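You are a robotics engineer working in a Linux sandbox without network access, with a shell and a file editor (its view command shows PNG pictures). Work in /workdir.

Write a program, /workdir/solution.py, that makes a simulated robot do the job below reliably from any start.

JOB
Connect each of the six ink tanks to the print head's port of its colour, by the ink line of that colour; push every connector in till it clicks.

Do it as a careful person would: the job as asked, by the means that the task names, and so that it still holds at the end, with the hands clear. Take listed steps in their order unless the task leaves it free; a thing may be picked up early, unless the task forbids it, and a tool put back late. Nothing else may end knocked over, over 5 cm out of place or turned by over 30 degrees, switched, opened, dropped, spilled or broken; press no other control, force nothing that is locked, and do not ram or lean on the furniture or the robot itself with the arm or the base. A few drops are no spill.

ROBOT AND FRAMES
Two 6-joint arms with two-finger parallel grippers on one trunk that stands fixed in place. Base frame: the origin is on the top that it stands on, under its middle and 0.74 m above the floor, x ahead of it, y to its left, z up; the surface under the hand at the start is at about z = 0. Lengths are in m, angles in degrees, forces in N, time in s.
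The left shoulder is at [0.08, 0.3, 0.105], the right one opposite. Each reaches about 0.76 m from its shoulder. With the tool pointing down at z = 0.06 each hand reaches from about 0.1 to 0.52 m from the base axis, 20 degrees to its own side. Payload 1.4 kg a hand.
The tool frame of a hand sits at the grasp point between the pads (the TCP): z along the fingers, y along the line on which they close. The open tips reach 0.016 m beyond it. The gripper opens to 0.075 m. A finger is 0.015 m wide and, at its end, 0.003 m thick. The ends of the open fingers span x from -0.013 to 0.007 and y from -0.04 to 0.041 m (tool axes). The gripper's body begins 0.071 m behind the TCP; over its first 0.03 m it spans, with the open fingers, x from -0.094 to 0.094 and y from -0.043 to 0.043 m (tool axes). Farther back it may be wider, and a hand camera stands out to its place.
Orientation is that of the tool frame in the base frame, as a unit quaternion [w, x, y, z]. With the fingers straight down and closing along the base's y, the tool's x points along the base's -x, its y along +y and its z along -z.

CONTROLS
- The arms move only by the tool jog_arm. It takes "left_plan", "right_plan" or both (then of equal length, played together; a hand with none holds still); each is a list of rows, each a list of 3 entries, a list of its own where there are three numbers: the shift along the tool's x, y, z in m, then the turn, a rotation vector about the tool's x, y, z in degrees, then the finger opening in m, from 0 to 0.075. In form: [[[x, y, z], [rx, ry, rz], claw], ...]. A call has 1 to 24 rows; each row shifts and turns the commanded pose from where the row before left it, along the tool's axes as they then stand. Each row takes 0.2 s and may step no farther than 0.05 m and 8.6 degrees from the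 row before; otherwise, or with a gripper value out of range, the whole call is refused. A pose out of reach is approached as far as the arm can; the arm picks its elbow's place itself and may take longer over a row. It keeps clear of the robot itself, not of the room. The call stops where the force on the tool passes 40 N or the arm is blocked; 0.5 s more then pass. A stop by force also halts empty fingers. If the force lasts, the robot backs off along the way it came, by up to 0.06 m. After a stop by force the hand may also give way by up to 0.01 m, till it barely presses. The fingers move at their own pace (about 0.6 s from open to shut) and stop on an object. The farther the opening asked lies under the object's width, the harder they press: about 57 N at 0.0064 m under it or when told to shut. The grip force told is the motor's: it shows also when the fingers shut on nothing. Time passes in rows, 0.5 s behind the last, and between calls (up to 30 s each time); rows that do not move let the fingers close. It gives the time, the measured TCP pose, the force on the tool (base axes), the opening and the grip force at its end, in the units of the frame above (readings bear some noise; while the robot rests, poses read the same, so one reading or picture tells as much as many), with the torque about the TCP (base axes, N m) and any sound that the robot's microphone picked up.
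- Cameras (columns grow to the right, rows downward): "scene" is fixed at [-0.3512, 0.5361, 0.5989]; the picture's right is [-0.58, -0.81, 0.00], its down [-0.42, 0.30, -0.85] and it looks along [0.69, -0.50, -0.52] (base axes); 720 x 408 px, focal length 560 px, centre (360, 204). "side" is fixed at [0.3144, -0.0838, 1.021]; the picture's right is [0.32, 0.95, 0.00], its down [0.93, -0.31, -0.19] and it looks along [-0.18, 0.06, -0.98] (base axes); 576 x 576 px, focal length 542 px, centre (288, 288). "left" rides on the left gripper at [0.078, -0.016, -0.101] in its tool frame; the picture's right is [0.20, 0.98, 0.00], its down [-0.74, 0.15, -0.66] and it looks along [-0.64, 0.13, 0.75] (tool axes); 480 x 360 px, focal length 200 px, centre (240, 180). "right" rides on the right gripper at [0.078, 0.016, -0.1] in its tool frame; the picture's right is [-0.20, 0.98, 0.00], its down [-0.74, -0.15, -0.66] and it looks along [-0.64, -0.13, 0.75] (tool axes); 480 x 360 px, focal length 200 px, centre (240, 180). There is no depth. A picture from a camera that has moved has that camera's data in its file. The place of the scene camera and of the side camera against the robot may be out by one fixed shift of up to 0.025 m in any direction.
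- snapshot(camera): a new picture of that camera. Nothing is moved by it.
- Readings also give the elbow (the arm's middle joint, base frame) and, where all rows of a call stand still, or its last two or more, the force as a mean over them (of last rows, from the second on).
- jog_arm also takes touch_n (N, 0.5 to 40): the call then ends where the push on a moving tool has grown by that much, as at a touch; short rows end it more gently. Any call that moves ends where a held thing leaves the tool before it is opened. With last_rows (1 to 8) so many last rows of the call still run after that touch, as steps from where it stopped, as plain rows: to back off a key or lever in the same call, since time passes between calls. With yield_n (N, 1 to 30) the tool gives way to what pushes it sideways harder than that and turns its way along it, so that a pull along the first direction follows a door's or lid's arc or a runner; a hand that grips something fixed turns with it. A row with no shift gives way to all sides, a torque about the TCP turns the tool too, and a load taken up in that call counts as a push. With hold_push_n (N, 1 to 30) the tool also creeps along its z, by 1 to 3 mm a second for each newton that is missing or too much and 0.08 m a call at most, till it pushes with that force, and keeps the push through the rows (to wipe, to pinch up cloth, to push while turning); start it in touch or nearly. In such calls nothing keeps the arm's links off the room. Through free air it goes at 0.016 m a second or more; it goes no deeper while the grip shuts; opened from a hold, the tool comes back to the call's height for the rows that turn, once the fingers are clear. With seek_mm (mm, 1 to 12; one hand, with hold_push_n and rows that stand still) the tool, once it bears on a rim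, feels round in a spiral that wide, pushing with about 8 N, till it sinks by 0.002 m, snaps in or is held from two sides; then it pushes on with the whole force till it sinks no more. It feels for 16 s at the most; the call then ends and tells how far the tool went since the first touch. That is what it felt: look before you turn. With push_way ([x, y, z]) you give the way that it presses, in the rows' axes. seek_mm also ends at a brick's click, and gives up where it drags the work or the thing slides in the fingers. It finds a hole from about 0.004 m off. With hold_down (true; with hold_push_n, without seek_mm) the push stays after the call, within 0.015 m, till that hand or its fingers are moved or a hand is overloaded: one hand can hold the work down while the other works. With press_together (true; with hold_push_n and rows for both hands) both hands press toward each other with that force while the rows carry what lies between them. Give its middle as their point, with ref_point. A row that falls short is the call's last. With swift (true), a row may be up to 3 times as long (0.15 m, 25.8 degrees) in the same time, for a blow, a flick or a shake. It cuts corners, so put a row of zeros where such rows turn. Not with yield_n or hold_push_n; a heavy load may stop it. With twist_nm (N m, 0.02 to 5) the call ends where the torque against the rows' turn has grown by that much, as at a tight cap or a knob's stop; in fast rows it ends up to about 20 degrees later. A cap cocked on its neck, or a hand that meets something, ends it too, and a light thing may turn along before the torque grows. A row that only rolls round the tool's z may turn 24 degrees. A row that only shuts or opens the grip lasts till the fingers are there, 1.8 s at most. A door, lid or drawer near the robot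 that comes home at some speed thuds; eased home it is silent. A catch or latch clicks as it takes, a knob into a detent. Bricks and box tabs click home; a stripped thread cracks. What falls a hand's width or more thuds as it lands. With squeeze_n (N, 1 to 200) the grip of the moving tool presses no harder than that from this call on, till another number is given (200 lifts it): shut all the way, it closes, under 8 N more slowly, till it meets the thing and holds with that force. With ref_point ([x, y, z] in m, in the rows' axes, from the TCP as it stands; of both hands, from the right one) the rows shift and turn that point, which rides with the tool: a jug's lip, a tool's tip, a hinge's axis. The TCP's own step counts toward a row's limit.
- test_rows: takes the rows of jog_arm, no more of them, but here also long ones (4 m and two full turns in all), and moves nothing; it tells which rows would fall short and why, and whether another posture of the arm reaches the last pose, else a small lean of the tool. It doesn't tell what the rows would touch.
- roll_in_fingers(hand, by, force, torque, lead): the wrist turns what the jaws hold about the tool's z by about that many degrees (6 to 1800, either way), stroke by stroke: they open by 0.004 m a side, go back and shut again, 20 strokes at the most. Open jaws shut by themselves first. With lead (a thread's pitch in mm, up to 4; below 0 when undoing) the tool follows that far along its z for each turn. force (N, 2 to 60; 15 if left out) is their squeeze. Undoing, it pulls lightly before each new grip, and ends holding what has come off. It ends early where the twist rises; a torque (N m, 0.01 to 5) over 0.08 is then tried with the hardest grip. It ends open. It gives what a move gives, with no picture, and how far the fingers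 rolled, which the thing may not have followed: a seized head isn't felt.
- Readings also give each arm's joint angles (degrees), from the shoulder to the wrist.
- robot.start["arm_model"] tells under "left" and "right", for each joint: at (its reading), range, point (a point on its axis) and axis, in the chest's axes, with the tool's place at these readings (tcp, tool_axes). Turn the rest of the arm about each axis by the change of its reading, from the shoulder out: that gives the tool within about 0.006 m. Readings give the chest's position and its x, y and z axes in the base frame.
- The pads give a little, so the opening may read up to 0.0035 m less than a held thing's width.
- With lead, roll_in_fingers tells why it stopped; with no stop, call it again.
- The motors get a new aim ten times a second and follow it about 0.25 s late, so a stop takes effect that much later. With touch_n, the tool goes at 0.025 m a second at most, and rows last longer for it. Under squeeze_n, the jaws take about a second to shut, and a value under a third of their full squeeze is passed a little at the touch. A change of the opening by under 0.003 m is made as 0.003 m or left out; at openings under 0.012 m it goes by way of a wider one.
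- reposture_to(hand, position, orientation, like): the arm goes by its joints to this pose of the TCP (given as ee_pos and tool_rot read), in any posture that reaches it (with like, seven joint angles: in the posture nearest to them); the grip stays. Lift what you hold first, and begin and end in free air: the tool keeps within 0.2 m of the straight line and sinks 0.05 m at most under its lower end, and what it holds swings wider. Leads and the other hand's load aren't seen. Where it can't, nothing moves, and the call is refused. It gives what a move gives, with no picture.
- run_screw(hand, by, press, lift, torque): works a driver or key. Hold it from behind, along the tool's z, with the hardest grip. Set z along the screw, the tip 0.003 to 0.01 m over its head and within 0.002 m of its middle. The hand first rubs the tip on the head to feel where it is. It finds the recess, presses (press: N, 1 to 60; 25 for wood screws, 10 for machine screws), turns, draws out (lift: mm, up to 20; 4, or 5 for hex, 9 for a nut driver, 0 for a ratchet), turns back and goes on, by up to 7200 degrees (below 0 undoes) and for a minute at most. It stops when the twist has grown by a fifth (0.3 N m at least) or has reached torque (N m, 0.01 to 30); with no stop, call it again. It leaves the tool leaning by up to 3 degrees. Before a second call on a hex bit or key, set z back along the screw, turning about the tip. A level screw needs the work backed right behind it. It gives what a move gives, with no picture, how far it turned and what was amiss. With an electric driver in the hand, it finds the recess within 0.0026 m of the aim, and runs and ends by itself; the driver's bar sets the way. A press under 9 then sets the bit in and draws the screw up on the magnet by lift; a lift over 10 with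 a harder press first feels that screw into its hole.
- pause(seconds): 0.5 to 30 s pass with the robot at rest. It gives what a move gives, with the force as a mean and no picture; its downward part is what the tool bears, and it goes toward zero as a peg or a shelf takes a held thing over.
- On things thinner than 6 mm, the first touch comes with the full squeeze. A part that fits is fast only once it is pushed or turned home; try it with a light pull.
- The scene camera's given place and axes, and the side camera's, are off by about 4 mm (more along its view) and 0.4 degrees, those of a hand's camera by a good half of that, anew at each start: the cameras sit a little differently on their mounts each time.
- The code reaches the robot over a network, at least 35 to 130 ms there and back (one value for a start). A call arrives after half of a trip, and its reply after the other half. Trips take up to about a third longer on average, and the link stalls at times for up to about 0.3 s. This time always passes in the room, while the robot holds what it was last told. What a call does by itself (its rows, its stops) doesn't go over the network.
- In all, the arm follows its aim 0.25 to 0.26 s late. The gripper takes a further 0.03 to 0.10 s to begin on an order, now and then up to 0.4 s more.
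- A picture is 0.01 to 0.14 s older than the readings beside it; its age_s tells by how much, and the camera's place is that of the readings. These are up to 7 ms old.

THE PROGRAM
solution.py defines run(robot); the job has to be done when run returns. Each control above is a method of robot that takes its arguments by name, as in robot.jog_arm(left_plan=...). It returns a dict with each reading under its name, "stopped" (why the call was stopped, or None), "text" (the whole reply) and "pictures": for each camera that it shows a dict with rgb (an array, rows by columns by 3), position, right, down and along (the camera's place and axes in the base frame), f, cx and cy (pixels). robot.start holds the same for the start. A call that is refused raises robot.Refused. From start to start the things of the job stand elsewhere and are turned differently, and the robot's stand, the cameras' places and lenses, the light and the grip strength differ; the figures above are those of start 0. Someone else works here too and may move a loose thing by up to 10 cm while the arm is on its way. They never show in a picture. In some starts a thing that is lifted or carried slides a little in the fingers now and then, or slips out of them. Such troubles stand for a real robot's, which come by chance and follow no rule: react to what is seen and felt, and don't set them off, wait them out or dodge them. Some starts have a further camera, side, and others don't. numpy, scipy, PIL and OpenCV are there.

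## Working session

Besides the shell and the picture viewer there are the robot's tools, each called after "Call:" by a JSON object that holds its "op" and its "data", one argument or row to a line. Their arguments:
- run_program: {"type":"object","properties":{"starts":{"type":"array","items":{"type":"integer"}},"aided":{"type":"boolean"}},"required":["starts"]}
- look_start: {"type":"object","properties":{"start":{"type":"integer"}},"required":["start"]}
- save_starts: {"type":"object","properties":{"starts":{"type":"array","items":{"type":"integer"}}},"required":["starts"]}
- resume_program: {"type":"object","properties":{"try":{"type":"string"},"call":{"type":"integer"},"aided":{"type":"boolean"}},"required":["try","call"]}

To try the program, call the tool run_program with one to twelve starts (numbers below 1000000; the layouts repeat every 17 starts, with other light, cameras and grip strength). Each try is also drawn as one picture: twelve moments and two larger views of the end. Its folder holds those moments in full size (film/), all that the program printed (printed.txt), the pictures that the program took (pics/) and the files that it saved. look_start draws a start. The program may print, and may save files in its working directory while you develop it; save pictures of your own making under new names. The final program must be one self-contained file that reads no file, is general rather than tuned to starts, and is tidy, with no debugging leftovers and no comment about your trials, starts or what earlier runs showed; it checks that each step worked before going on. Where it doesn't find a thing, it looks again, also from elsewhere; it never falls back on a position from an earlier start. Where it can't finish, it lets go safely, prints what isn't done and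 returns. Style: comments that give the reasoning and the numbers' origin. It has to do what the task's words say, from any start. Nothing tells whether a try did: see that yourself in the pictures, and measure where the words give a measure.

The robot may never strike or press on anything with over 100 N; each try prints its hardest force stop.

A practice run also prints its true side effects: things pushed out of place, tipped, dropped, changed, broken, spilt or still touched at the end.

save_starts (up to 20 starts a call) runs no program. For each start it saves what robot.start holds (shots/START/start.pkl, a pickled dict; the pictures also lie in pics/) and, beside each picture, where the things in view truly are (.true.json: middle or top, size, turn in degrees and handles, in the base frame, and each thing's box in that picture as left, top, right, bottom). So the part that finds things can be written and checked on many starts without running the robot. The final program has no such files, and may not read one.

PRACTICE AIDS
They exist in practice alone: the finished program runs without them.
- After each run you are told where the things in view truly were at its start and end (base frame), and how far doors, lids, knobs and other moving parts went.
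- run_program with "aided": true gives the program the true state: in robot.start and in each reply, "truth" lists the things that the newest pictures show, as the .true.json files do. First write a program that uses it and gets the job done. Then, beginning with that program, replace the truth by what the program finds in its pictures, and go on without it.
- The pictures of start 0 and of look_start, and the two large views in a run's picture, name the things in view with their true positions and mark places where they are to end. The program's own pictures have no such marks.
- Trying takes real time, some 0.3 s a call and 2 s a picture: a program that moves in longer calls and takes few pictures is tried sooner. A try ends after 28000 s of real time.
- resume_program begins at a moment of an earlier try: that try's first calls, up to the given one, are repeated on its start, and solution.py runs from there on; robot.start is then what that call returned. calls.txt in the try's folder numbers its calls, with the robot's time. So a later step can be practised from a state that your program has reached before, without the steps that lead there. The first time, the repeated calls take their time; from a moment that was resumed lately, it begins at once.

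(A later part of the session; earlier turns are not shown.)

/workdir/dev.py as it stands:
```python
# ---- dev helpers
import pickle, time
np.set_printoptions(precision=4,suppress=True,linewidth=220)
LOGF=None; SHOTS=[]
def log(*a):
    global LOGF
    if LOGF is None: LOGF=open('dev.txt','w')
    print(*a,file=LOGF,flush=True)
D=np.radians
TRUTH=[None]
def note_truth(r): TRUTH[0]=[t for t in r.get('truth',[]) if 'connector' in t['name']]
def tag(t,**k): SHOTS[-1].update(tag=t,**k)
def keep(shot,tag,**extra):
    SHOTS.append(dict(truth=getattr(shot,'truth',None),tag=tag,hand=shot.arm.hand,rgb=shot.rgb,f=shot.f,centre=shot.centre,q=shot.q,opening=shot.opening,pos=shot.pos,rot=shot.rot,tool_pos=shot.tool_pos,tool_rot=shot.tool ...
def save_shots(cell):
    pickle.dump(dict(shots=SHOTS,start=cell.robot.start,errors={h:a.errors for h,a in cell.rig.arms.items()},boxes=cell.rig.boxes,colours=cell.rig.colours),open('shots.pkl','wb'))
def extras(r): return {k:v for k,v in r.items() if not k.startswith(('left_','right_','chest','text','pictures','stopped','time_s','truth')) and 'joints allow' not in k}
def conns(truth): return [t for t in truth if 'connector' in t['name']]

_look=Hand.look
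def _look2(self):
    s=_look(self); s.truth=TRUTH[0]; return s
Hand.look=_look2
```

```bash
cd /workdir && ls && wc -l src/* && cat mk.sh e6.py
```

```text
cal0.pkl
cal0.py
cal1.py
cal12.pkl
cal5.pkl
dev.py
dev.txt
dev2.py
devlib.py
devload.py
e1.py
e2.py
e3.py
e4.py
e5.py
e6.py
e7.py
ed.py
fake.py
g.py
k.py
kin.py
lg.py
lg.sh
ls_shots.py
mk.sh
mont.py
pd0.py
pics
pushstat.py
runs
sh.py
shots
showlog.py
solution.py
src
src_v2
start0
t1.py
t10.py
t11.py
t12.py
t13.py
t14.py
t15.py
t16.py
t17.py
t18.py
t19.py
t2.py
t20.py
t3.py
t4.py
t5.py
t6.py
t7.py
t8.py
t9.py
v1_solution.py
v2a_solution.py
viz
    3 src/00_head.py
  129 src/10_kin.py
  219 src/20_calib.py
  186 src/30_ports.py
  253 src/40_connectors.py
  112 src/45_table.py
  220 src/50_motion.py
  208 src/60_plan.py
  144 src/65_plug.py
  390 src/70_job.py
 1864 total
#!/bin/bash
cd /workdir; cat src/[0-7]*.py dev.py "$@" > solution.py && python3 -c "import solution" && echo built
def run(robot):
    job=Job(robot)
    try: job.run()
    except Exception:
        import traceback; log(traceback.format_exc()); print(traceback.format_exc()[-600:])
    finally: save_shots(job.cell)
```

```bash
cd /workdir && cat src/00*.py src/1*.py
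```

```text
import cv2
import numpy as np
from scipy.spatial.transform import Rotation
# --------------------------------------------------------------------------- geometry

UP = np.array([0.0, 0.0, 1.0])
SIDE = {"left": 1, "right": -1}


def unit(v):
    return v / np.linalg.norm(v, axis=-1, keepdims=True)


def wrap(angle):
    return (angle + np.pi) % (2 * np.pi) - np.pi


def level(angle):
    """The horizontal unit vector(s) at this heading."""
    return np.stack([np.cos(angle), np.sin(angle), np.zeros_like(angle)], -1)


def heading_of(v):
    return np.arctan2(v[..., 1], v[..., 0])


def about(axis, angle):
    """Rotation matrices about the coordinate axis 0, 1 or 2."""
    c, s = np.cos(angle), np.sin(angle)
    m = np.zeros(np.shape(angle) + (3, 3))
    i, j = (axis + 1) % 3, (axis + 2) % 3
    m[..., axis, axis] = 1
    m[..., i, i], m[..., i, j], m[..., j, i], m[..., j, j] = c, -s, s, c
    return m


def turn(rotvec):
    return cv2.Rodrigues(np.asarray(rotvec, float))[0]


def rotvec_of(matrix):
    return Rotation.from_matrix(matrix).as_rotvec()


def tool_rot(yaw, tilt):
    """Fingers down, then swung forward by tilt toward the heading yaw; the camera trails."""
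    yaw, tilt = np.broadcast_arrays(yaw, tilt)
    return about(2, yaw) @ about(1, np.pi - tilt)


def yaw_tilt(rot):
    return heading_of(rot[:, 1]) - np.pi / 2, np.arctan2(-rot[2, 0], -rot[2, 2])


class Chain:
    """One arm in closed form, with its sizes taken from the robot's own arm model.

    Joints (rad): base yaw, shoulder, elbow, wrist pitch, wrist yaw, roll. All methods
    take any number of poses at once.
    """

    def __init__(self, model, chest):
        point = np.array(model["point"]) + chest
        at = np.radians(model["at"])
        limits = np.radians(model["range"])
        axes = np.array(model["tool_axes"]).T
        self.base = np.r_[point[0, :2], 0.0]
        self.shoulder = np.array([np.hypot(*(point[1] - point[0])[:2]), 0.0, point[1, 2]])
        fore = point[4] - point[3]
        self.upper, self.fore = np.linalg.norm(point[3] - point[1]), np.linalg.norm(fore)
        self.crook = at[1] + at[3] - np.arctan2(np.hypot(*fore[:2]), fore[2])
        wrist = point[6] + axes[:, 2] * ((point[5] - point[6]) @ axes[:, 2])
        self.palm = np.linalg.norm(wrist - point[4])
        self.tcp = axes.T @ (np.array(model["tcp"]) + chest - wrist)
        limits[4 + 1] -= np.pi / 2  # the wrist yaw reads 90 degrees when straight
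        limits[0] = np.abs(limits[0]).min() * np.array([-1, 1])
        self.low, self.high = limits[[0, 1, 3, 4, 5, 6]].T

    def links(self, q):
        """Points on the six joint axes, those axes, and the tool's position and rotation."""
        q = np.moveaxis(np.asarray(q), -1, 0)
        base = about(2, q[0])
        forearm = base @ about(1, q[1] + q[2] - self.crook)
        palm = base @ about(1, q[1] + q[2] + q[3])
        rot = palm @ about(0, q[4]) @ about(2, q[5])
        shoulder = self.base + base @ self.shoulder
        elbow = shoulder + self.upper * (base @ about(1, q[1]))[..., 2]
        pitch = elbow + self.fore * forearm[..., 2]
        wrist = pitch + self.palm * palm[..., 2]
        points = np.stack([self.base + 0 * wrist, shoulder, elbow, pitch, wrist, wrist], -2)
        axes = np.stack([base[..., 2]] + [base[..., 1]] * 3 + [palm[..., 0], rot[..., 2]], -2)
        return points, axes, wrist + rot @ self.tcp, rot

    def pose(self, q):
        return self.links(q)[2:]

    def joints(self, pos, rot):
        """The joint angles for a tool pose; out of reach the elbow comes out of its range."""
        wrist = pos - rot @ self.tcp - self.base
        yaw = heading_of(wrist)
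        local = about(2, -yaw) @ rot
        total = np.arctan2(local[..., 0, 2], local[..., 2, 2]) % (2 * np.pi)
        wrist_yaw = -np.arcsin(np.clip(local[..., 1, 2], -1, 1))
        roll = np.arctan2(local[..., 1, 0], local[..., 1, 1])
        out = np.hypot(wrist[..., 0], wrist[..., 1]) - self.shoulder[0] - self.palm * np.sin(total)
        up = wrist[..., 2] - self.shoulder[2] - self.palm * np.cos(total)
        cos = (out**2 + up**2 - self.upper**2 - self.fore**2) / (2 * self.upper * self.fore)
        bend = np.where(cos < 1, np.arccos(np.clip(cos, -1, 1)), -1.0)
        shoulder = np.arctan2(out, up) - np.arctan2(
            self.fore * np.sin(bend), self.upper + self.fore * np.cos(bend))
        elbow = bend + self.crook
        return np.stack([yaw, shoulder, elbow, total - shoulder - elbow, wrist_yaw, roll], -1)

    def slack(self, q):
        """How far the tightest joint is from its stop; a nearly straight elbow counts too."""
        to_stop = np.minimum(q - self.low, self.high - q).min(-1)
        return np.minimum(to_stop, q[..., 2] - self.crook - np.radians(20))

    def jacobian(self, q, point):
        """6 x 6: the motion and the turn of a point on the tool for each joint."""
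        points, axes, _, _ = self.links(q)
        return np.vstack([np.cross(axes, point - points).T, axes.T])

    def weight_torques(self, q):
        """Gravity's torque on each joint, from rough link masses; only its pattern matters."""
        points, axes, pos, rot = self.links(q)
        centres = np.stack([(points[1] + points[2]) / 2, (points[2] + points[3]) / 2, points[4],
                            points[4], pos + rot @ [-0.04, 0, -0.08]])
        weights = -9.81 * np.outer([1.2, 0.9, 0.4, 0.4, 0.6], UP)
        moments = np.cross(centres[None] - points[:, None], weights[None])
        carried = np.triu(np.ones((6, 5)), -1)
        return np.einsum("jkd,jd,jk->j", moments, axes, carried)
```

```bash
cd /workdir && cat src/20*.py src/30*.py
```

```text
# --------------------------------------------------------------------------- self-calibration

PORT_PITCH = 0.046   # centre to centre, on both boxes; measured in pictures
PORT_Z = 0.040       # height of the ports over the table
NEAREST_FRONT = 0.41  # x of the boxes' fronts, to be safe until they are measured
RING_OUT, RING_IN = 0.0140, 0.0080  # radii of the coloured ring round a port

# What the motors' readings miss, joint by joint, as mean and spread in degrees: a fixed offset,
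# and the give per N m of load. The last row is the camera's seat on its mount (mm, degrees).
ERROR_MEAN = np.array([[0.0] * 6, [0.06, 0.06, 0.06, 0.25, 0.25, 0.25], [0.0] * 6])
ERROR_SPREAD = np.array([[2.0] * 6, [0.01, 0.05, 0.1, 0.3, 0.4, 0.4], [3.0, 3.0, 3.0, 0.3, 0.3, 0.3]])
ERROR_UNIT = np.array([[np.pi / 180] * 6] * 2 + [[0.001] * 3 + [np.pi / 180] * 3])
PLAY = np.radians([0.15, 0.1, 0.1, 0.2, 0.3, 0.5])  # what differs from one picture to the next
FINGERTIP = np.array([0.0053, 0.0, 0.016])          # the apex that shut fingers show to their camera; tool axes


def camera_axes(picture):
    axes = np.array([picture["right"], picture["down"], picture["along"]]).T
    return Rotation.from_matrix(axes).as_matrix()


def read_pose(reply, hand):
    w, x, y, z = reply[hand + "_tool_rot"]
    return np.array(reply[hand + "_ee_pos"]), Rotation.from_quat([x, y, z, w]).as_matrix()


class Arm:
    """An arm's chain, its camera's mount and the estimate of its reading errors."""

    def __init__(self, start, hand):
        self.hand = hand
        self.chain = Chain(start["arm_model"][hand], np.array(start["chest position"]))
        pos, rot = read_pose(start, hand)
        picture = start["pictures"][hand]
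        self.mount_pos = rot.T @ (np.array(picture["position"]) - pos)
        self.mount_rot = rot.T @ camera_axes(picture)
        self.errors = ERROR_MEAN * ERROR_UNIT
        self.fingertip = (FINGERTIP - self.mount_pos) @ self.mount_rot  # in the camera's axes

    def error_terms(self, q):
        return np.array([np.ones(6), self.chain.weight_torques(q)])

    def joint_error(self, q):
        return (self.error_terms(q) * self.errors[:2]).sum(0)

    def true_joints(self, read_q):
        return read_q + self.joint_error(read_q)

    def read_joints(self, true_q):
        """What the motors must read for the arm to truly stand at these angles."""
        return true_q - self.joint_error(true_q - self.joint_error(true_q))

    def camera_in_tool(self):
        return self.mount_pos + self.errors[2, :3], turn(self.errors[2, 3:]) @ self.mount_rot

    def finger_shift(self):
        """How far the fingers are from their nominal place in tool axes, judged from the fitted camera."""
        pos, rot = self.camera_in_tool()
        return pos + rot @ self.fingertip - FINGERTIP

    def measure_fingertip(self, shots):
        """Shut fingers are the one dark wedge that stays put in all pictures of their hand."""
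        centre, scale = shots[0].centre, shots[0].f / self.fingertip[2]
        left, top = np.round(centre + scale * self.fingertip[:2]).astype(int) - [20, 12]
        light = np.percentile([shot.rgb[top:top + 32, left:left + 41].max(2) for shot in shots], 80, axis=0)
        dark = light < (light.min() + np.median(light[:8])) / 2
        above = np.flatnonzero(dark.sum(1) < 3)
        if len(above) and 3 < above[-1] < 22:
            column = np.nonzero(dark[above[-1] + 1:above[-1] + 6])[1].mean()
            self.fingertip[:2] = ([left + column, top + above[-1] + 0.5] - centre) / scale


class Shot:
    """A hand camera's picture with the best estimate of where it was taken from."""

    def __init__(self, arm, picture, opening):
        self.arm, self.opening = arm, opening
        self.rgb = np.ascontiguousarray(picture["rgb"], dtype=np.uint8)
        self.f = picture["f"]
        self.centre = np.array([picture["cx"], picture["cy"]]) - 0.5
        rot = camera_axes(picture) @ arm.mount_rot.T
        self.q = arm.chain.joints(np.array(picture["position"]) - rot @ arm.mount_pos, rot)
        self.terms = arm.error_terms(self.q)
        self.rings = []  # (box, slot, pixel, 2 x 2 weight)
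        self.place()

    def place(self, play=0.0):
        self.true_q = self.q + (self.terms * self.arm.errors[:2]).sum(0) + play
        self.tool_pos, self.tool_rot = self.arm.chain.pose(self.true_q)
        pos, rot = self.arm.camera_in_tool()
        self.pos, self.rot = self.tool_pos + self.tool_rot @ pos, self.tool_rot @ rot

    def from_tool(self, points):
        return self.tool_pos + points @ self.tool_rot.T

    def depth(self, points):
        return (points - self.pos) @ self.rot[:, 2]

    def project(self, points):
        local = (points - self.pos) @ self.rot
        return self.centre + self.f * local[..., :2] / np.maximum(local[..., 2:], 1e-3)

    def rays(self, pixels):
        xy = (np.asarray(pixels, float) - self.centre) / self.f
        return np.concatenate([xy, np.ones_like(xy[..., :1])], -1) @ self.rot.T

    def on_plane(self, pixels, point, normal):
        rays = self.rays(pixels)
        return self.pos + rays * (((point - self.pos) @ normal) / (rays @ normal))[..., None]

    def inside(self, pixels, border=0):
        height, width = self.rgb.shape[:2]
        return ((pixels >= border) & (pixels <= [width - 1 - border, height - 1 - border])).all(-1)

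    def slope(self, point):
        """2 x 3: how a point's pixel moves with the point."""
        x, y, z = (point - self.pos) @ self.rot
        return self.f / z * np.array([[1, 0, -x / z], [0, 1, -y / z]]) @ self.rot.T

    def camera_slope(self, point):
        """2 x 6: how a point's pixel moves with a shift and a turn of the camera."""
        slope = self.slope(point)
        return np.hstack([-slope, np.cross(slope, point - self.pos)])


def sample(image, pixels, outside=0.0):
    """Bilinear values of an image at any array of pixels."""
    grid = np.clip(pixels, -9, 9999).astype(np.float32).reshape(-1, pixels.shape[-2], 2)
    values = cv2.remap(image, grid, None, cv2.INTER_LINEAR, borderValue=(outside,) * 4)
    return values.reshape(pixels.shape[:-1] + image.shape[2:])


class Rig:
    """Both arms' errors and the two rows of ports, fitted to every picture that shows ports.

    Box 0 is the one on the robot's left, box 1 the one on its right; slots count from the
    left. A box is (x, y, yaw) of the middle of its row of ports.
    """

    def __init__(self, start):
        self.arms = {hand: Arm(start, hand) for hand in SIDE}
        self.boxes = None
        self.colours = None  # [box][slot]
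        self.tanks = None    # the box that carries the tanks
        self.shots = []

    def port(self, box, slot):
        x, y, yaw = self.boxes[box]
        return np.array([x, y, PORT_Z]) + (2.5 - slot) * PORT_PITCH * level(yaw + np.pi / 2)

    def inward(self, box):
        return level(self.boxes[box, 2])

    def before_fronts(self, points):
        """How far points lie on the robot's side of the boxes' fronts."""
        if self.boxes is None:
            return NEAREST_FRONT - points[..., 0]
        gaps = [(np.r_[self.boxes[box, :2], 0.0] - points) @ self.inward(box) for box in (0, 1)]
        return np.where(points[..., 1] > self.boxes[:, 1].mean(), *gaps)

    def ring_rows(self, shot):
        """Weighted pixel errors of a picture's rings, and their slopes by joints and unknowns."""
        first = 18 * (shot.arm.hand == "right")
        joints = shot.arm.chain.jacobian(shot.true_q, shot.pos)
        mount = np.kron(np.eye(2), shot.tool_rot)
        errors, by_joint, by_unknown = [], [], []
        for box, slot, pixel, weight in shot.rings:
            port = self.port(box, slot)
            by_camera = weight @ shot.camera_slope(port)
            row = np.zeros((2, 42))
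            row[:, first:first + 12] = np.hstack([by_camera @ joints * term for term in shot.terms])
            row[:, first + 12:first + 18] = by_camera @ mount
            swing = -(2.5 - slot) * PORT_PITCH * self.inward(box)
            row[:, 36 + 3 * box:39 + 3 * box] = weight @ shot.slope(port) @ np.c_[np.eye(3)[:, :2], swing]
            errors.append(weight @ (pixel - shot.project(port)))
            by_joint.append(by_camera @ joints)
            by_unknown.append(row)
        return np.concatenate(errors), np.vstack(by_joint), np.vstack(by_unknown)

    @staticmethod
    def own_play(errors, by_joint, play=PLAY):
        """A picture's own joint play, and a weight for each row that mutes stray rings."""
        weight = np.ones(len(errors))
        for _ in range(4):
            rows = by_joint * weight[:, None]
            found = np.linalg.solve(rows.T @ rows + np.diag(play**-2.0), rows.T @ (errors * weight))
            left = ((errors - by_joint @ found).reshape(-1, 2) ** 2).sum(1)
            weight = np.repeat((1 + left / 6) ** -0.5, 2)
        return found, weight

    def settle(self, shot, play=PLAY):
        """Place one picture by the model and its own rings."""
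        shot.place()
        if shot.rings:
            shot.place(self.own_play(*self.ring_rows(shot)[:2], play)[0])

    def solve(self, rounds=2):
        """Gauss-Newton over all pictures, each one's own play taken out."""
        arms = list(self.arms.values())
        mean, spread = np.tile((ERROR_MEAN * ERROR_UNIT).ravel(), 2), np.tile((ERROR_SPREAD * ERROR_UNIT).ravel(), 2)
        for _ in range(rounds):
            now = np.concatenate([arm.errors.ravel() for arm in arms])
            normal = np.diag(np.r_[spread**-2.0, np.ones(6)])
            pull = np.r_[(mean - now) / spread**2, np.zeros(6)]
            for shot in self.shots:
                shot.place()
                if shot.rings:
                    errors, by_joint, rows = self.ring_rows(shot)
                    weight = self.own_play(errors, by_joint)[1]
                    errors, by_joint, rows = errors * weight, by_joint * weight[:, None], rows * weight[:, None]
                    information = np.linalg.inv(np.eye(len(errors)) + (by_joint * PLAY**2) @ by_joint.T)
                    normal += rows.T @ information @ rows
                    pull += rows.T @ information @ errors
            step = np.linalg.solve(normal, pull)
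            for arm, change in zip(arms, step[:36].reshape(2, 3, 6)):
                arm.errors = arm.errors + change
            self.boxes = self.boxes + step[36:].reshape(2, 3)
        for shot in self.shots:
            self.settle(shot)
# --------------------------------------------------------------------------- seeing the ports

# Hue of each ink's colour in degrees, after white balance; black has none.
HUES = {"cyan": 201, "magenta": 331, "yellow": 49, "orange": 20, "green": 136}
COLOURS = list(HUES) + ["black"]


def hue_and_saturation(rgb):
    hsv = cv2.cvtColor(np.asarray(rgb, np.float32).reshape(-1, 1, 3), cv2.COLOR_RGB2HSV)
    return hsv[:, 0, 0].reshape(np.shape(rgb)[:-1]), hsv[:, 0, 1].reshape(np.shape(rgb)[:-1])


def colour_name(rgb):
    """The ink colour of a value that is given as a fraction of the white beside it."""
    hue, _ = hue_and_saturation(rgb)
    if np.ptp(rgb) < 0.17:
        return "black"
    return min(HUES, key=lambda name: abs((hue - HUES[name] + 180) % 360 - 180))


def bullseyes(shot):
    """Whole port marks in a picture, wherever they are: (pixel, mean width in pixels, colour).

    In the smallest of the three channels every ink colour is dark, so each mark is a dark
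    ring round a light disc round a dark dot.
    """
    big = cv2.resize(shot.rgb, None, fx=2, fy=2, interpolation=cv2.INTER_CUBIC)
    grey = big.min(2).astype(np.float32)
    white = cv2.blur(cv2.dilate(grey, np.ones((41, 41), np.uint8)), (21, 21))
    found = []
    for fraction in (0.55, 0.45, 0.68):
        dark = (grey < fraction * white).astype(np.uint8)
        outlines, tree = cv2.findContours(dark, cv2.RETR_TREE, cv2.CHAIN_APPROX_NONE)
        for outer, (_, _, child, _) in zip(outlines, tree[0] if outlines else []):
            if child < 0 or tree[0][child][2] < 0 or len(outer) < 40 or len(outlines[child]) < 16:
                continue
            middle, size, angle = cv2.fitEllipse(outer)
            inner_middle, inner_size, _ = cv2.fitEllipse(outlines[child])
            if (abs(-cv2.contourArea(outer, True) / (np.pi / 4 * np.prod(size)) - 1) > 0.03
                    or not 0.45 < np.sqrt(np.prod(inner_size) / np.prod(size)) < 0.72
                    or np.hypot(*np.subtract(middle, inner_middle)) > 0.08 * min(size)):
                continue
            pixel = (np.array(inner_middle) - 0.5) / 2
            if any(np.hypot(*(pixel - other[0])) < 4 for other in found):
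                continue
            circle = level(np.arange(24) * np.pi / 12)[:, :2] * size / 2 @ about(2, np.radians(angle))[:2, :2].T
            ring, face = (np.median(sample(big, (middle + k * circle)[None])[0], 0) for k in (0.8, 1.2))
            found.append((pixel, np.sqrt(np.prod(size)) / 2, colour_name(ring / np.maximum(face, 1))))
    return found


def find_boxes(rig, shots):
    """First places and colour order of the twelve ports; False unless all were seen."""
    marks = [(shot, *mark) for shot in shots for mark in bullseyes(shot)]
    if len(marks) < 24:
        return False
    # A mark's apparent area tells its depth, since the fronts face the robot.
    fronts = []
    for shot, pixel, width, _ in marks:
        ray = shot.rays(pixel)
        fronts.append(shot.pos[0] + ray[0] * shot.f * 2 * RING_OUT * np.sqrt(abs(ray[0])) / width)
    front = np.median(fronts)
    across = np.array([1.0, 0.0, 0.0])
    spots = np.array([shot.on_plane(pixel, front * across, across) for shot, pixel, _, _ in marks])
    # The unfitted cameras scatter a port by up to about 0.03 m; ports of one colour are much
    # farther apart. So each colour gives two heaps, one on each box.
    heaps = {}
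    for colour in COLOURS:
        left = [i for i, mark in enumerate(marks) if mark[3] == colour and abs(spots[i, 2] - PORT_Z) < 0.06]
        pair = []
        while left and len(pair) < 2:
            y = spots[left, 1]
            middle = y[np.argmax((np.abs(y[:, None] - y) < 0.025).sum(1))]
            pair.append([i for i in left if abs(spots[i, 1] - middle) < 0.045])
            left = [i for i in left if abs(spots[i, 1] - middle) > 0.08]
        if len(pair) < 2:
            return False
        for box, heap in enumerate(sorted(pair, key=lambda heap: -np.median(spots[heap, 1]))):
            heaps[box, colour] = heap
    # Each picture's own shift is taken out before the heaps are put in order.
    place = {key: np.median(spots[heap, 1]) for key, heap in heaps.items()}
    for _ in range(5):
        shift = {}
        for key, heap in heaps.items():
            for i in heap:
                shift.setdefault(id(marks[i][0]), []).append(spots[i, 1] - place[key])
        place = {key: np.median([spots[i, 1] - np.median(shift[id(marks[i][0])]) for i in heap])
                 for key, heap in heaps.items()}
    order = [sorted(COLOURS, key=lambda colour: -place[box, colour]) for box in (0, 1)]
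    rows = np.array([[place[box, colour] for colour in order[box]] for box in (0, 1)])
    if np.abs(np.diff(rows) + PORT_PITCH).max() > 0.4 * PORT_PITCH:
        return False
    rig.colours = order
    rig.boxes = np.array([[front, row.mean(), 0.0] for row in rows])
    for shot in shots:
        shot.rings = []
    for (box, colour), heap in heaps.items():
        for i in heap:
            marks[i][0].rings.append((box, order[box].index(colour), marks[i][1], np.eye(2) / 0.7))
    rig.shots = list(shots)
    rig.solve(8)
    for shot in shots:
        measure_rings(rig, shot)
    rig.solve(3)
    rig.tanks = max((0, 1), key=lambda box: ink_above(rig, box, shots))
    return True


def ink_above(rig, box, shots):
    """How coloured the front is 0.07 m over a box's ports: the tanks show their ink there."""
    inward, values = rig.inward(box), []
    for slot in range(6):
        points = rig.port(box, slot) + 0.012 * inward + 0.07 * UP + np.outer(np.arange(-0.012, 0.013, 0.004), np.cross(UP, inward))
        for shot in shots:
            pixels = shot.project(points)
            if rig.colours[box][slot] != "black" and shot.inside(pixels).all():
                rgb = np.median(sample(shot.rgb, pixels[None])[0], 0)
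                values.append(np.ptp(rgb) > 0.35 * rgb.max() and colour_name(rgb / rgb.max()) == rig.colours[box][slot])
    return np.mean(values or [0])


def steepest(profiles, radii, near, sign):
    """For each radial profile, the radius and height of its best step within 3 mm of near."""
    step = sign * (profiles[:, 8:] - profiles[:, :-8])
    middle = radii[4:-4]
    step = np.where(np.abs(middle - near) < 0.003, np.maximum(step, 0), 0)
    weight = np.maximum(step - 0.6 * step.max(1, keepdims=True), 0)
    return (weight * middle).sum(1) / (weight.sum(1) + 1e-9), step.max(1)


def ring_offset(shot, grey, middle, axes):
    """Where a ring lies in its face against this guess, from whatever part of its two edges shows.

    Returns the offset and its information matrix, or None.
    """
    spokes = level(np.arange(48) * np.pi / 24)[:, :2]
    radii = np.arange(0.003, 0.0181, 0.00025)
    pixels = shot.project(middle + (spokes @ axes)[:, None] * radii[:, None])
    profiles = sample(grey, pixels)
    seen = shot.inside(pixels).all(1)
    if seen.sum() < 16:
        return None
    white = np.percentile(profiles[seen, -4], 80)
    ring = profiles[:, np.searchsorted(radii, (RING_IN + RING_OUT) / 2)]
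    rows, misses = [], []
    for near, sign in ((RING_OUT, 1), (RING_IN, -1)):
        radius, height = steepest(profiles, radii, near, sign)
        good = seen & (height > 0.25 * white) & (ring < 0.6 * white)
        rows.append(spokes[good])
        misses.append(radius[good] - near)
    rows, misses = np.vstack(rows), np.concatenate(misses)
    if len(rows) < 30:
        return None
    grid = np.mgrid[-8:9, -8:9].reshape(2, -1).T * 0.0003
    offset = grid[np.argmax((np.abs(grid @ rows.T - misses) < 0.0005).sum(1))]
    for _ in range(3):
        fits = np.abs(rows @ offset - misses) < 0.0006
        if fits.sum() < 30:
            return None
        offset = np.linalg.lstsq(rows[fits], misses[fits], rcond=None)[0]
    return offset, rows[fits].T @ rows[fits] / 48


def measure_rings(rig, shot, play=PLAY):
    """Measure the rings that a picture shows, hidden in part or not, and place it by them."""
    grey = shot.rgb.min(2).astype(np.float32)
    shift = np.zeros(2)
    for _ in range(2):
        shot.rings = []
        for box in (0, 1):
            axes = np.array([level(rig.boxes[box, 2] + np.pi / 2), UP])
            for slot in range(6):
                port = rig.port(box, slot)
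                facing = unit(port - shot.pos) @ rig.inward(box)
                depth = shot.depth(port)
                if depth < 0.04 or facing < 0.35 or depth > 0.45 * facing or not shot.inside(shot.project(port)):
                    continue
                found = ring_offset(shot, grey, port, axes)
                if found is not None:
                    offset, information = found
                    to_face = np.linalg.inv(shot.slope(port) @ axes.T)
                    scale = shot.f / depth
                    # A whole ring is good to about 0.2 pixels.
                    weight = np.linalg.cholesky(information + 1e-6 * np.eye(2)).T @ to_face * scale * facing / 0.2
                    shot.rings.append((box, slot, shot.project(port + offset @ axes), weight))
        rig.settle(shot, play)
```

```bash
cd /workdir && cat src/40*.py src/45*.py
```

```text
# --------------------------------------------------------------------------- seeing the connectors

# A connector is about round. Its parts from the hose to the tip, each as pairs of (place along
# the axis from the body's middle, radius) in mm; measured in close pictures.
INK, WHITE = 1, 2
PARTS = [(INK, [(-33, 2.0), (-24, 2.0)]), (WHITE, [(-24, 3.0), (-15, 3.4)]),
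         (INK, [(-15, 5.0), (-12, 7.6), (13, 7.6), (15, 5.8)]), (WHITE, [(15, 3.4), (25, 3.4), (28.5, 1.8)])]
TIP, SPIGOT = 0.0285, 0.0135  # from the body's middle to the tip; the part that goes into a port
COLLAR_END = 0.024            # from the body's middle to where the hose begins
LYING_Z = 0.0075              # height of a lying connector's axis
CIRCLE = level(np.arange(16) * np.pi / 8)
RIMS = [np.concatenate([CIRCLE * radius + UP * along for along, radius in part]) / 1000 for _, part in PARTS]


def outline(shot, middle, axis, part):
    """The pixels of one part's rims; their hull is what the picture shows of it."""
    across = unit(np.cross(axis, UP + [1e-3, 0, 0]))
    return shot.project(middle + RIMS[part] @ np.array([across, np.cross(axis, across), axis]))


def ramp(values, low, high):
    return np.clip((values - low) / (high - low), 0, 1)


class TableView:
    """A picture sorted into ink colours and white, judged against the grey of the table."""

    def __init__(self, rig, shot):
        self.shot = shot
        height, width = shot.rgb.shape[:2]
        rays = shot.rays(np.stack(np.meshgrid(np.arange(width), np.arange(height)), -1))
        self.depth = (shot.pos[2] - LYING_Z) / np.maximum(-rays[..., 2], 1e-3)
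        self.spots = shot.pos + rays * self.depth[..., None]
        self.clear = self.beside_fingers()
        self.on_table = (self.clear & (rig.before_fronts(self.spots) > 0) & (self.spots[..., 0] > 0)
                         & (np.abs(self.spots[..., 1]) < 0.7) & (self.depth < 0.5))
        bare = self.on_table & (rig.before_fronts(self.spots) > 0.05)
        grey = np.median(shot.rgb[bare if bare.sum() > 2000 else self.clear], 0)
        relative = (shot.rgb / np.maximum(grey, 1)).astype(np.float32)
        self.hue, self.saturation = hue_and_saturation(relative)
        # The hand's soft shadow is divided out, by the bare table's brightness round each pixel.
        light = relative.mean(2)
        plain = ((self.saturation < 0.15) & (np.abs(light - 0.92) < 0.28) & self.clear).astype(np.float32)
        shade = (cv2.blur(light * plain, (41, 41)) + 0.02) / (cv2.blur(plain, (41, 41)) + 0.02)
        self.relative = relative / shade[..., None]
        self.white = ramp(self.relative.min(2), 1.0, 1.4)
        self.inks = {colour: self.ink(colour) for colour in COLOURS}

    def other_ink(self, colour):
        return np.max([ink for other, ink in self.inks.items() if other != colour], 0)

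    def evidence(self, colour):
        """For and against this ink and white, by pixel; another line's hose may hide either."""
        unhidden = 1 - 0.8 * self.other_ink(colour) * (1 - self.inks[colour])
        return [(self.inks[colour] - 0.5 * unhidden) * self.clear, (self.white - 0.35 * unhidden) * self.clear]

    def beside_fingers(self):
        """Pixels that the hand's own fingers and body leave free."""
        shot = self.shot
        free = np.ones(shot.rgb.shape[:2], np.uint8)
        for side in (1, -1):
            corners = (FINGER_CORNERS + [0, shot.opening / 2, 0]) * [1, side, 1] + shot.arm.finger_shift()
            cv2.fillConvexPoly(free, cv2.convexHull(shot.project(shot.from_tool(corners)).astype(np.int32)), 0)
        free[int(0.68 * len(free)):] = 0
        return cv2.erode(free, np.ones((5, 5), np.uint8)) > 0

    def ink(self, colour):
        """From 0 to 1: how much each pixel shows this ink's colour."""
        brightest = self.relative.max(2)
        if colour == "black":
            return ramp(brightest, 0.9, 0.55) * ramp(brightest * self.saturation, 0.3, 0.18)
        off = np.abs((self.hue - HUES[colour] + 180) % 360 - 180)
        tolerance = 14 if colour in ("orange", "yellow") else 30
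        full = 0.5 if colour == "green" else 0.65
        return ramp(self.saturation, 0.12, full) * ramp(off, tolerance + 4, tolerance - 4) * ramp(brightest, 0.25, 0.45)


FINGER_CORNERS = np.array([[0.007, 0, 0.016], [-0.013, 0, 0.016], [0.007, 0.003, 0.016], [0.004, 0.012, -0.02],
                           [0.004, 0.036, -0.06], [0.004, 0, -0.06], [-0.09, 0, -0.06], [-0.09, 0.036, -0.06]])


class Matcher:
    """Scores connector poses against evidence for ink and for white in a window of a picture."""

    def __init__(self, shot, evidence, middle):
        self.shot = shot
        reach = 0.05 * shot.f / max(shot.depth(middle), 0.05)
        self.zoom = np.clip(90 / reach, 1, 4)
        self.corner = shot.project(middle) - reach
        size = int(2 * reach * self.zoom)
        grid = np.stack(np.meshgrid(np.arange(size), np.arange(size)), -1) / self.zoom + self.corner
        self.evidence = [sample(layer.astype(np.float32), grid) for layer in evidence]

    def draw(self, middle, axis):
        labels = np.zeros(self.evidence[0].shape, np.uint8)
        eye = (self.shot.pos - middle) @ axis * 1000
        for i in np.argsort([-np.abs(np.clip(eye, part[0][0], part[-1][0]) - eye) for _, part in PARTS]):
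            pixels = (outline(self.shot, middle, axis, i) - self.corner) * self.zoom
            hull = cv2.convexHull(np.round(np.clip(pixels, -2000, 2000) * 16).astype(np.int32))
            cv2.fillConvexPoly(labels, hull, PARTS[i][0], cv2.LINE_8, 4)
        return labels

    def sums(self, middle, axis):
        """For ink and for white: the evidence inside the drawn connector, and the area, in pixels."""
        labels = self.draw(middle, axis)
        masks = [labels == label for label in (INK, WHITE)]
        return np.array([[layer[mask].sum(), mask.sum()] for layer, mask in zip(self.evidence, masks)]) / self.zoom**2

    def score(self, middle, axis):
        return self.sums(middle, axis)[:, 0].sum()


def climb(score, start, steps, halvings=3):
    """Pattern search: the values near start with the highest score."""
    best, top, steps = np.array(start, float), score(np.array(start, float)), np.array(steps, float)
    for _ in range(halvings + 1):
        for _ in range(8):
            before = top
            for move in np.vstack([steps, -steps]):
                tried = score(best + move)
                if tried > top:
                    best, top = best + move, tried
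            if top == before:
                break
        steps = steps / 2
    return best, top


class Sighting:
    """A lying connector as one picture shows it."""

    def __init__(self, shot, colour, middle, heading, fit, lead):
        self.shot, self.colour, self.middle, self.heading = shot, colour, middle, heading
        self.fit = fit    # share of the drawn ink and white that the picture bears out
        self.lead = lead  # by how much it fits better than the other way round


def fit_lying(view, colour, spot, heading=None):
    """The best-fitting lying connector near a spot, at about the given heading or at any."""
    shot = view.shot
    matcher = Matcher(shot, view.evidence(colour), spot)

    def score(values):
        return matcher.score(np.r_[values[:2], LYING_Z], level(values[2]))

    def refine(xy, heading):
        along, across = level(heading)[:2], level(heading + np.pi / 2)[:2]
        return climb(score, np.r_[xy, heading], [[*0.004 * along, 0], [*0.002 * across, 0], [0, 0, 0.16]])

    def hose_behind(values):
        """The share of ink along the best of several ways that the hose may leave the collar."""
        collar = np.r_[values[:2], LYING_Z - 0.002] - COLLAR_END * level(values[2])
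        ways = level(values[2] + np.radians(np.arange(-30, 31, 6)))
        points = collar - ways[:, None] * np.arange(0.004, 0.03, 0.002)[:, None]
        return sample(view.inks[colour], shot.project(points)).mean(1).max()

    fixed = heading is not None
    if not fixed:
        heading = max(np.arange(12) * np.pi / 6, key=lambda angle: score(np.r_[spot[:2], angle]))
    best, top = refine(spot[:2], heading)
    lead = 0.0
    if not fixed:
        turned, turned_top = refine(best[:2] - 0.004 * level(best[2])[:2], best[2] + np.pi)
        area = max(matcher.sums(np.r_[best[:2], LYING_Z], level(best[2]))[0, 1], 1)
        lead = (top - turned_top) / area + 0.15 * (hose_behind(best) - hose_behind(turned))
        best = best if lead > 0 else turned
    middle = np.r_[best[:2], LYING_Z]
    sums, areas = matcher.sums(middle, level(best[2])).T
    return Sighting(shot, colour, middle, wrap(best[2]), sums / np.maximum(areas, 1) + [0.5, 0.35], abs(lead))


def sightings(view, colours=COLOURS):
    """Every lying connector of these colours in a picture."""
    found = []
    for colour in colours:
        solid = ((view.inks[colour] > 0.5) & view.clear).astype(np.uint8)
        bridged = cv2.morphologyEx(solid, cv2.MORPH_CLOSE, cv2.getStructuringElement(cv2.MORPH_ELLIPSE, (13, 13)))
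        solid |= bridged & cv2.dilate((view.other_ink(colour) > 0.5).astype(np.uint8), np.ones((3, 3), np.uint8))
        # Only a connector's body is as thick as this; a hose has under a third of its radius.
        radius = (cv2.distanceTransform(solid, cv2.DIST_L2, 5) - 0.5) * view.depth / view.shot.f
        count, blobs = cv2.connectedComponents(((radius > 0.0045) & view.on_table).astype(np.uint8))
        for blob in range(1, count):
            inside = blobs == blob
            spots = view.spots[inside]
            if radius[inside].max() < 0.013 and np.ptp(spots, axis=0).max() < 0.08:
                found.append(fit_lying(view, colour, spots.mean(0)))
    return found


def fit_seated(view, colour, home, inward):
    """How far a connector stands out from its home in a port, and the share of its ink that shows."""
    matcher = Matcher(view.shot, view.evidence(colour), home)
    trials = [(*matcher.sums(home - gap * inward + aside * np.cross(UP, inward), inward)[0], gap)
              for gap in np.arange(-0.003, SPIGOT, 0.001) for aside in np.arange(-0.002, 0.0021, 0.001)]
    total, area, gap = max(trials)
    return gap, 0.5 + total / max(area, 1)


COLLAR, BODY = 1, 2


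def rim_points(pixels, count):
    """Evenly spaced points round the hull of some pixels, with their outward normals."""
    hull = cv2.convexHull(pixels.astype(np.float32))[:, 0]
    hull = np.vstack([hull, hull[:1]])
    way = np.r_[0, np.cumsum(np.linalg.norm(np.diff(hull, axis=0), axis=1))]
    places = np.linspace(0, way[-1], count, endpoint=False)
    points = np.stack([np.interp(places, way, hull[:, i]) for i in (0, 1)], -1)
    along = unit(np.roll(points, -1, 0) - np.roll(points, 1, 0))
    return points, np.stack([along[:, 1], -along[:, 0]], -1)


def fit_held(shot, middle, axis, spread):
    """Refine a held connector's middle and axis (tool axes) by the edges of its collar and body.

    The camera sees it nearly from behind, often in deep shade, so this goes by contrasts and
    not by levels. spread says how far it may be off: sideways, up, along (m) and in pitch (rad).
    Also returns the collar's contrast, which is near 0 where there is none.
    """
    zoom = 3
    corner = np.round(shot.project(shot.from_tool(middle))).astype(int) - 45
    patch = cv2.getRectSubPix(shot.rgb, (91, 91), tuple(corner + 45.0)).astype(np.float32)
    patch = np.maximum(cv2.resize(patch, None, fx=zoom, fy=zoom, interpolation=cv2.INTER_CUBIC), 0) + 12
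    layers = np.dstack([np.sqrt(patch.min(2) / 100), np.ptp(patch, axis=2) / patch.max(2)]).astype(np.float32)
    side = np.array([0.0, 1.0, 0.0])
    up = np.cross(axis, side)

    def pose(values):
        return middle + values[:3] @ [side, up, axis], axis * np.cos(values[3]) + up * np.sin(values[3])

    def steps(values, part, count, shifts):
        at, way = pose(values)
        points, normals = rim_points(outline(shot, shot.from_tool(at), shot.tool_rot @ way, part), count)
        points = points + shifts[:, None] - corner + 0.5
        return sample(layers, (points + normals) * zoom - 0.5) - sample(layers, (points - normals) * zoom - 0.5)

    def contrasts(values, shifts=np.zeros((1, 2))):
        collar = np.tanh(-steps(values, COLLAR, 24, shifts)[..., 0] / 0.35).clip(0)
        body = steps(values, BODY, 64, shifts)
        return collar.mean(1), np.tanh(np.maximum(body[..., 0], -body[..., 1]) / 0.35).clip(0).mean(1)

    def belief(values):
        return -0.012 * ((values / spread) ** 2).sum(-1)

    grid = np.mgrid[-14:15, -14:15].reshape(2, -1).T * 0.0005
    trials = np.c_[grid, np.zeros((len(grid), 2))]
    shifts = shot.project(shot.from_tool(middle - 0.018 * axis + grid @ [side, up]))
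    first = trials[np.argmax(sum(contrasts(np.zeros(4), shifts - shifts[len(grid) // 2])) + belief(trials))]
    # Each search step leaves the collar where it is in the picture, or moves it straight.
    toward = unit(middle - 0.018 * axis - shot.arm.camera_in_tool()[0]) @ np.array([side, up, axis]).T
    moves = [[0.0006, 0, 0, 0], [0, 0.0006, 0, 0], [*0.003 * toward, 0], [0, 0.018 * 0.04, 0, 0.04]]
    best, _ = climb(lambda values: sum(contrasts(values))[0] + belief(values), first, moves)
    return *pose(best), contrasts(best)[0][0]
# --------------------------------------------------------------------------- what lies on the table

CELL = 0.002
CELLS = np.stack(np.meshgrid(np.arange(0.0, 0.46, CELL), np.arange(-0.72, 0.72, CELL), [0.002], indexing="ij"), -1)[:, :, 0]
TRAY = 0.04  # a flat tray with a dark rim reaches this far from the boxes' fronts


def disc(radius):
    return cv2.getStructuringElement(cv2.MORPH_ELLIPSE, (2 * radius + 1,) * 2)


def long_and_thin(cells):
    """What is left of a map without blobs as thick as a connector and specks under 0.02 m long."""
    cells = cells.astype(np.uint8)
    thin = cells > cv2.dilate(cv2.morphologyEx(cells, cv2.MORPH_OPEN, disc(3)), disc(2))
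    _, labels, sizes, _ = cv2.connectedComponentsWithStats(thin.astype(np.uint8))
    return thin & (np.hypot(sizes[:, cv2.CC_STAT_WIDTH], sizes[:, cv2.CC_STAT_HEIGHT]) * CELL > 0.02)[labels]


class Table:
    """The newest knowledge of the lines: which ends are in, where the others lie, and a map of hoses."""

    def __init__(self, rig):
        self.rig = rig
        self.plugged = set()  # (box, colour)
        self.loose = []       # sightings, the newest last
        self.hoses = {colour: np.zeros(CELLS.shape[:2], np.uint8) for colour in COLOURS}

    def slot(self, box, colour):
        return self.rig.colours[box].index(colour)

    def seat(self, box, colour, along=0.0):
        """A point on the axis of a connector that is home in its port, counted from its middle."""
        return self.rig.port(box, self.slot(box, colour)) + (SPIGOT - TIP + along) * self.rig.inward(box)

    def open_boxes(self, colour):
        return [box for box in (0, 1) if (box, colour) not in self.plugged]

    def anchor(self, colour):
        """Where the hose leaves the line's plugged end, if it has one."""
        return next((self.seat(box, colour, -COLLAR_END) for box in (0, 1) if (box, colour) in self.plugged), None)

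    def ends(self, colour):
        """The line's known free ends, from left to right like the boxes."""
        return sorted((seen for seen in self.loose if seen.colour == colour), key=lambda seen: -seen.middle[1])

    def known(self, colour):
        return len(self.ends(colour)) == len(self.open_boxes(colour))

    def forget(self, colour, near=None):
        """Drop a line's sightings; with near, only those of the end there, as its two ends lie far apart."""
        self.loose = [old for old in self.loose
                      if old.colour != colour or (near is not None and np.linalg.norm(old.middle - near) > 0.15)]

    def add(self, seen):
        self.forget(seen.colour, seen.middle)
        self.loose.append(seen)
        for old in [old for old in self.loose if old.colour == seen.colour][::-1][len(self.open_boxes(seen.colour)):]:
            self.loose.remove(old)

    def credible(self, seen):
        shot = seen.shot
        pixel = shot.project(seen.middle)
        plugged = [shot.project(self.seat(*end)) for end in self.plugged if end[1] == seen.colour]
        return (seen.fit[0] > 0.66 and seen.fit[1] > 0.38 and seen.lead > 0.04 and shot.inside(pixel, 12)
                and self.rig.before_fronts(seen.middle) > 0.025
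                and all(np.linalg.norm(pixel - other) > 0.015 * shot.f / shot.depth(seen.middle) for other in plugged))

    def note(self, shot):
        """Take in what a picture shows."""
        measure_rings(self.rig, shot)
        view = TableView(self.rig, shot)
        found = sightings(view, [colour for colour in COLOURS if self.open_boxes(colour)])
        keep(shot, 'table', found=[(s.colour, s.middle, s.heading, s.fit, s.lead, self.credible(s)) for s in found])  #dev
        for seen in sorted(found, key=lambda seen: seen.fit.sum()):
            if self.credible(seen):
                self.add(seen)
        # Only steep rays are mapped: along flat ones a hose in the air would land far off.
        pixels = shot.project(CELLS)
        fresh = ((sample(view.on_table.astype(np.float32), pixels) > 0.99) & (shot.depth(CELLS) > 0.03)
                 & (unit(shot.pos - CELLS)[..., 2] > 0.6) & (self.rig.before_fronts(CELLS) > TRAY))
        for colour, hoses in self.hoses.items():
            ink = view.inks[colour]
            if colour == "black":  # shadows pass for black at a glance, but they aren't as dark, and hug connectors
                bodies = cv2.morphologyEx((view.other_ink(colour) > 0.5).astype(np.uint8), cv2.MORPH_OPEN, disc(3))
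                ink = ink * (view.relative.max(2) < 0.55) * (1 - cv2.dilate(bodies, disc(4)))
            hoses[fresh] = long_and_thin(sample(ink.astype(np.float32), pixels) > 0.4)[fresh]
        return view

    def hose_gaps(self, colour):
        """A function that tells how far points lie from the hoses of the other lines."""
        others = np.max([hoses for other, hoses in self.hoses.items() if other != colour], 0)
        gaps = cv2.distanceTransform(1 - others, cv2.DIST_L2, 5) * CELL
        return lambda points: sample(gaps, ((points - CELLS[0, 0]) / CELL)[..., 1::-1], 1.0)

    def hose_spots(self, colour):
        """Points and headings of the straight bits of a line's hose."""
        points = CELLS[self.hoses[colour] > 0]
        spots = []
        for point in points[::3]:
            near = points[np.linalg.norm(points - point, axis=1) < 0.018]
            if len(near) > 12:
                spread, ways = np.linalg.eigh(np.cov(near[:, :2].T))
                if spread[1] > 0.009**2 and spread[0] < 0.0022**2:
                    spots.append([*near.mean(0), heading_of(ways[:, 1])])
        spots = np.reshape(spots, (-1, 4))
        return spots[:, :3], spots[:, 3]

    def obstacles(self, but=None):
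        """Points on the axes of all connectors but one."""
        points = [seen.middle + along * level(seen.heading) for seen in self.loose if seen is not but for along in (-0.01, 0.01)]
        return np.array(points + [self.seat(*end, along) for end in self.plugged for along in (0.0, -0.02)] + [UP])
```

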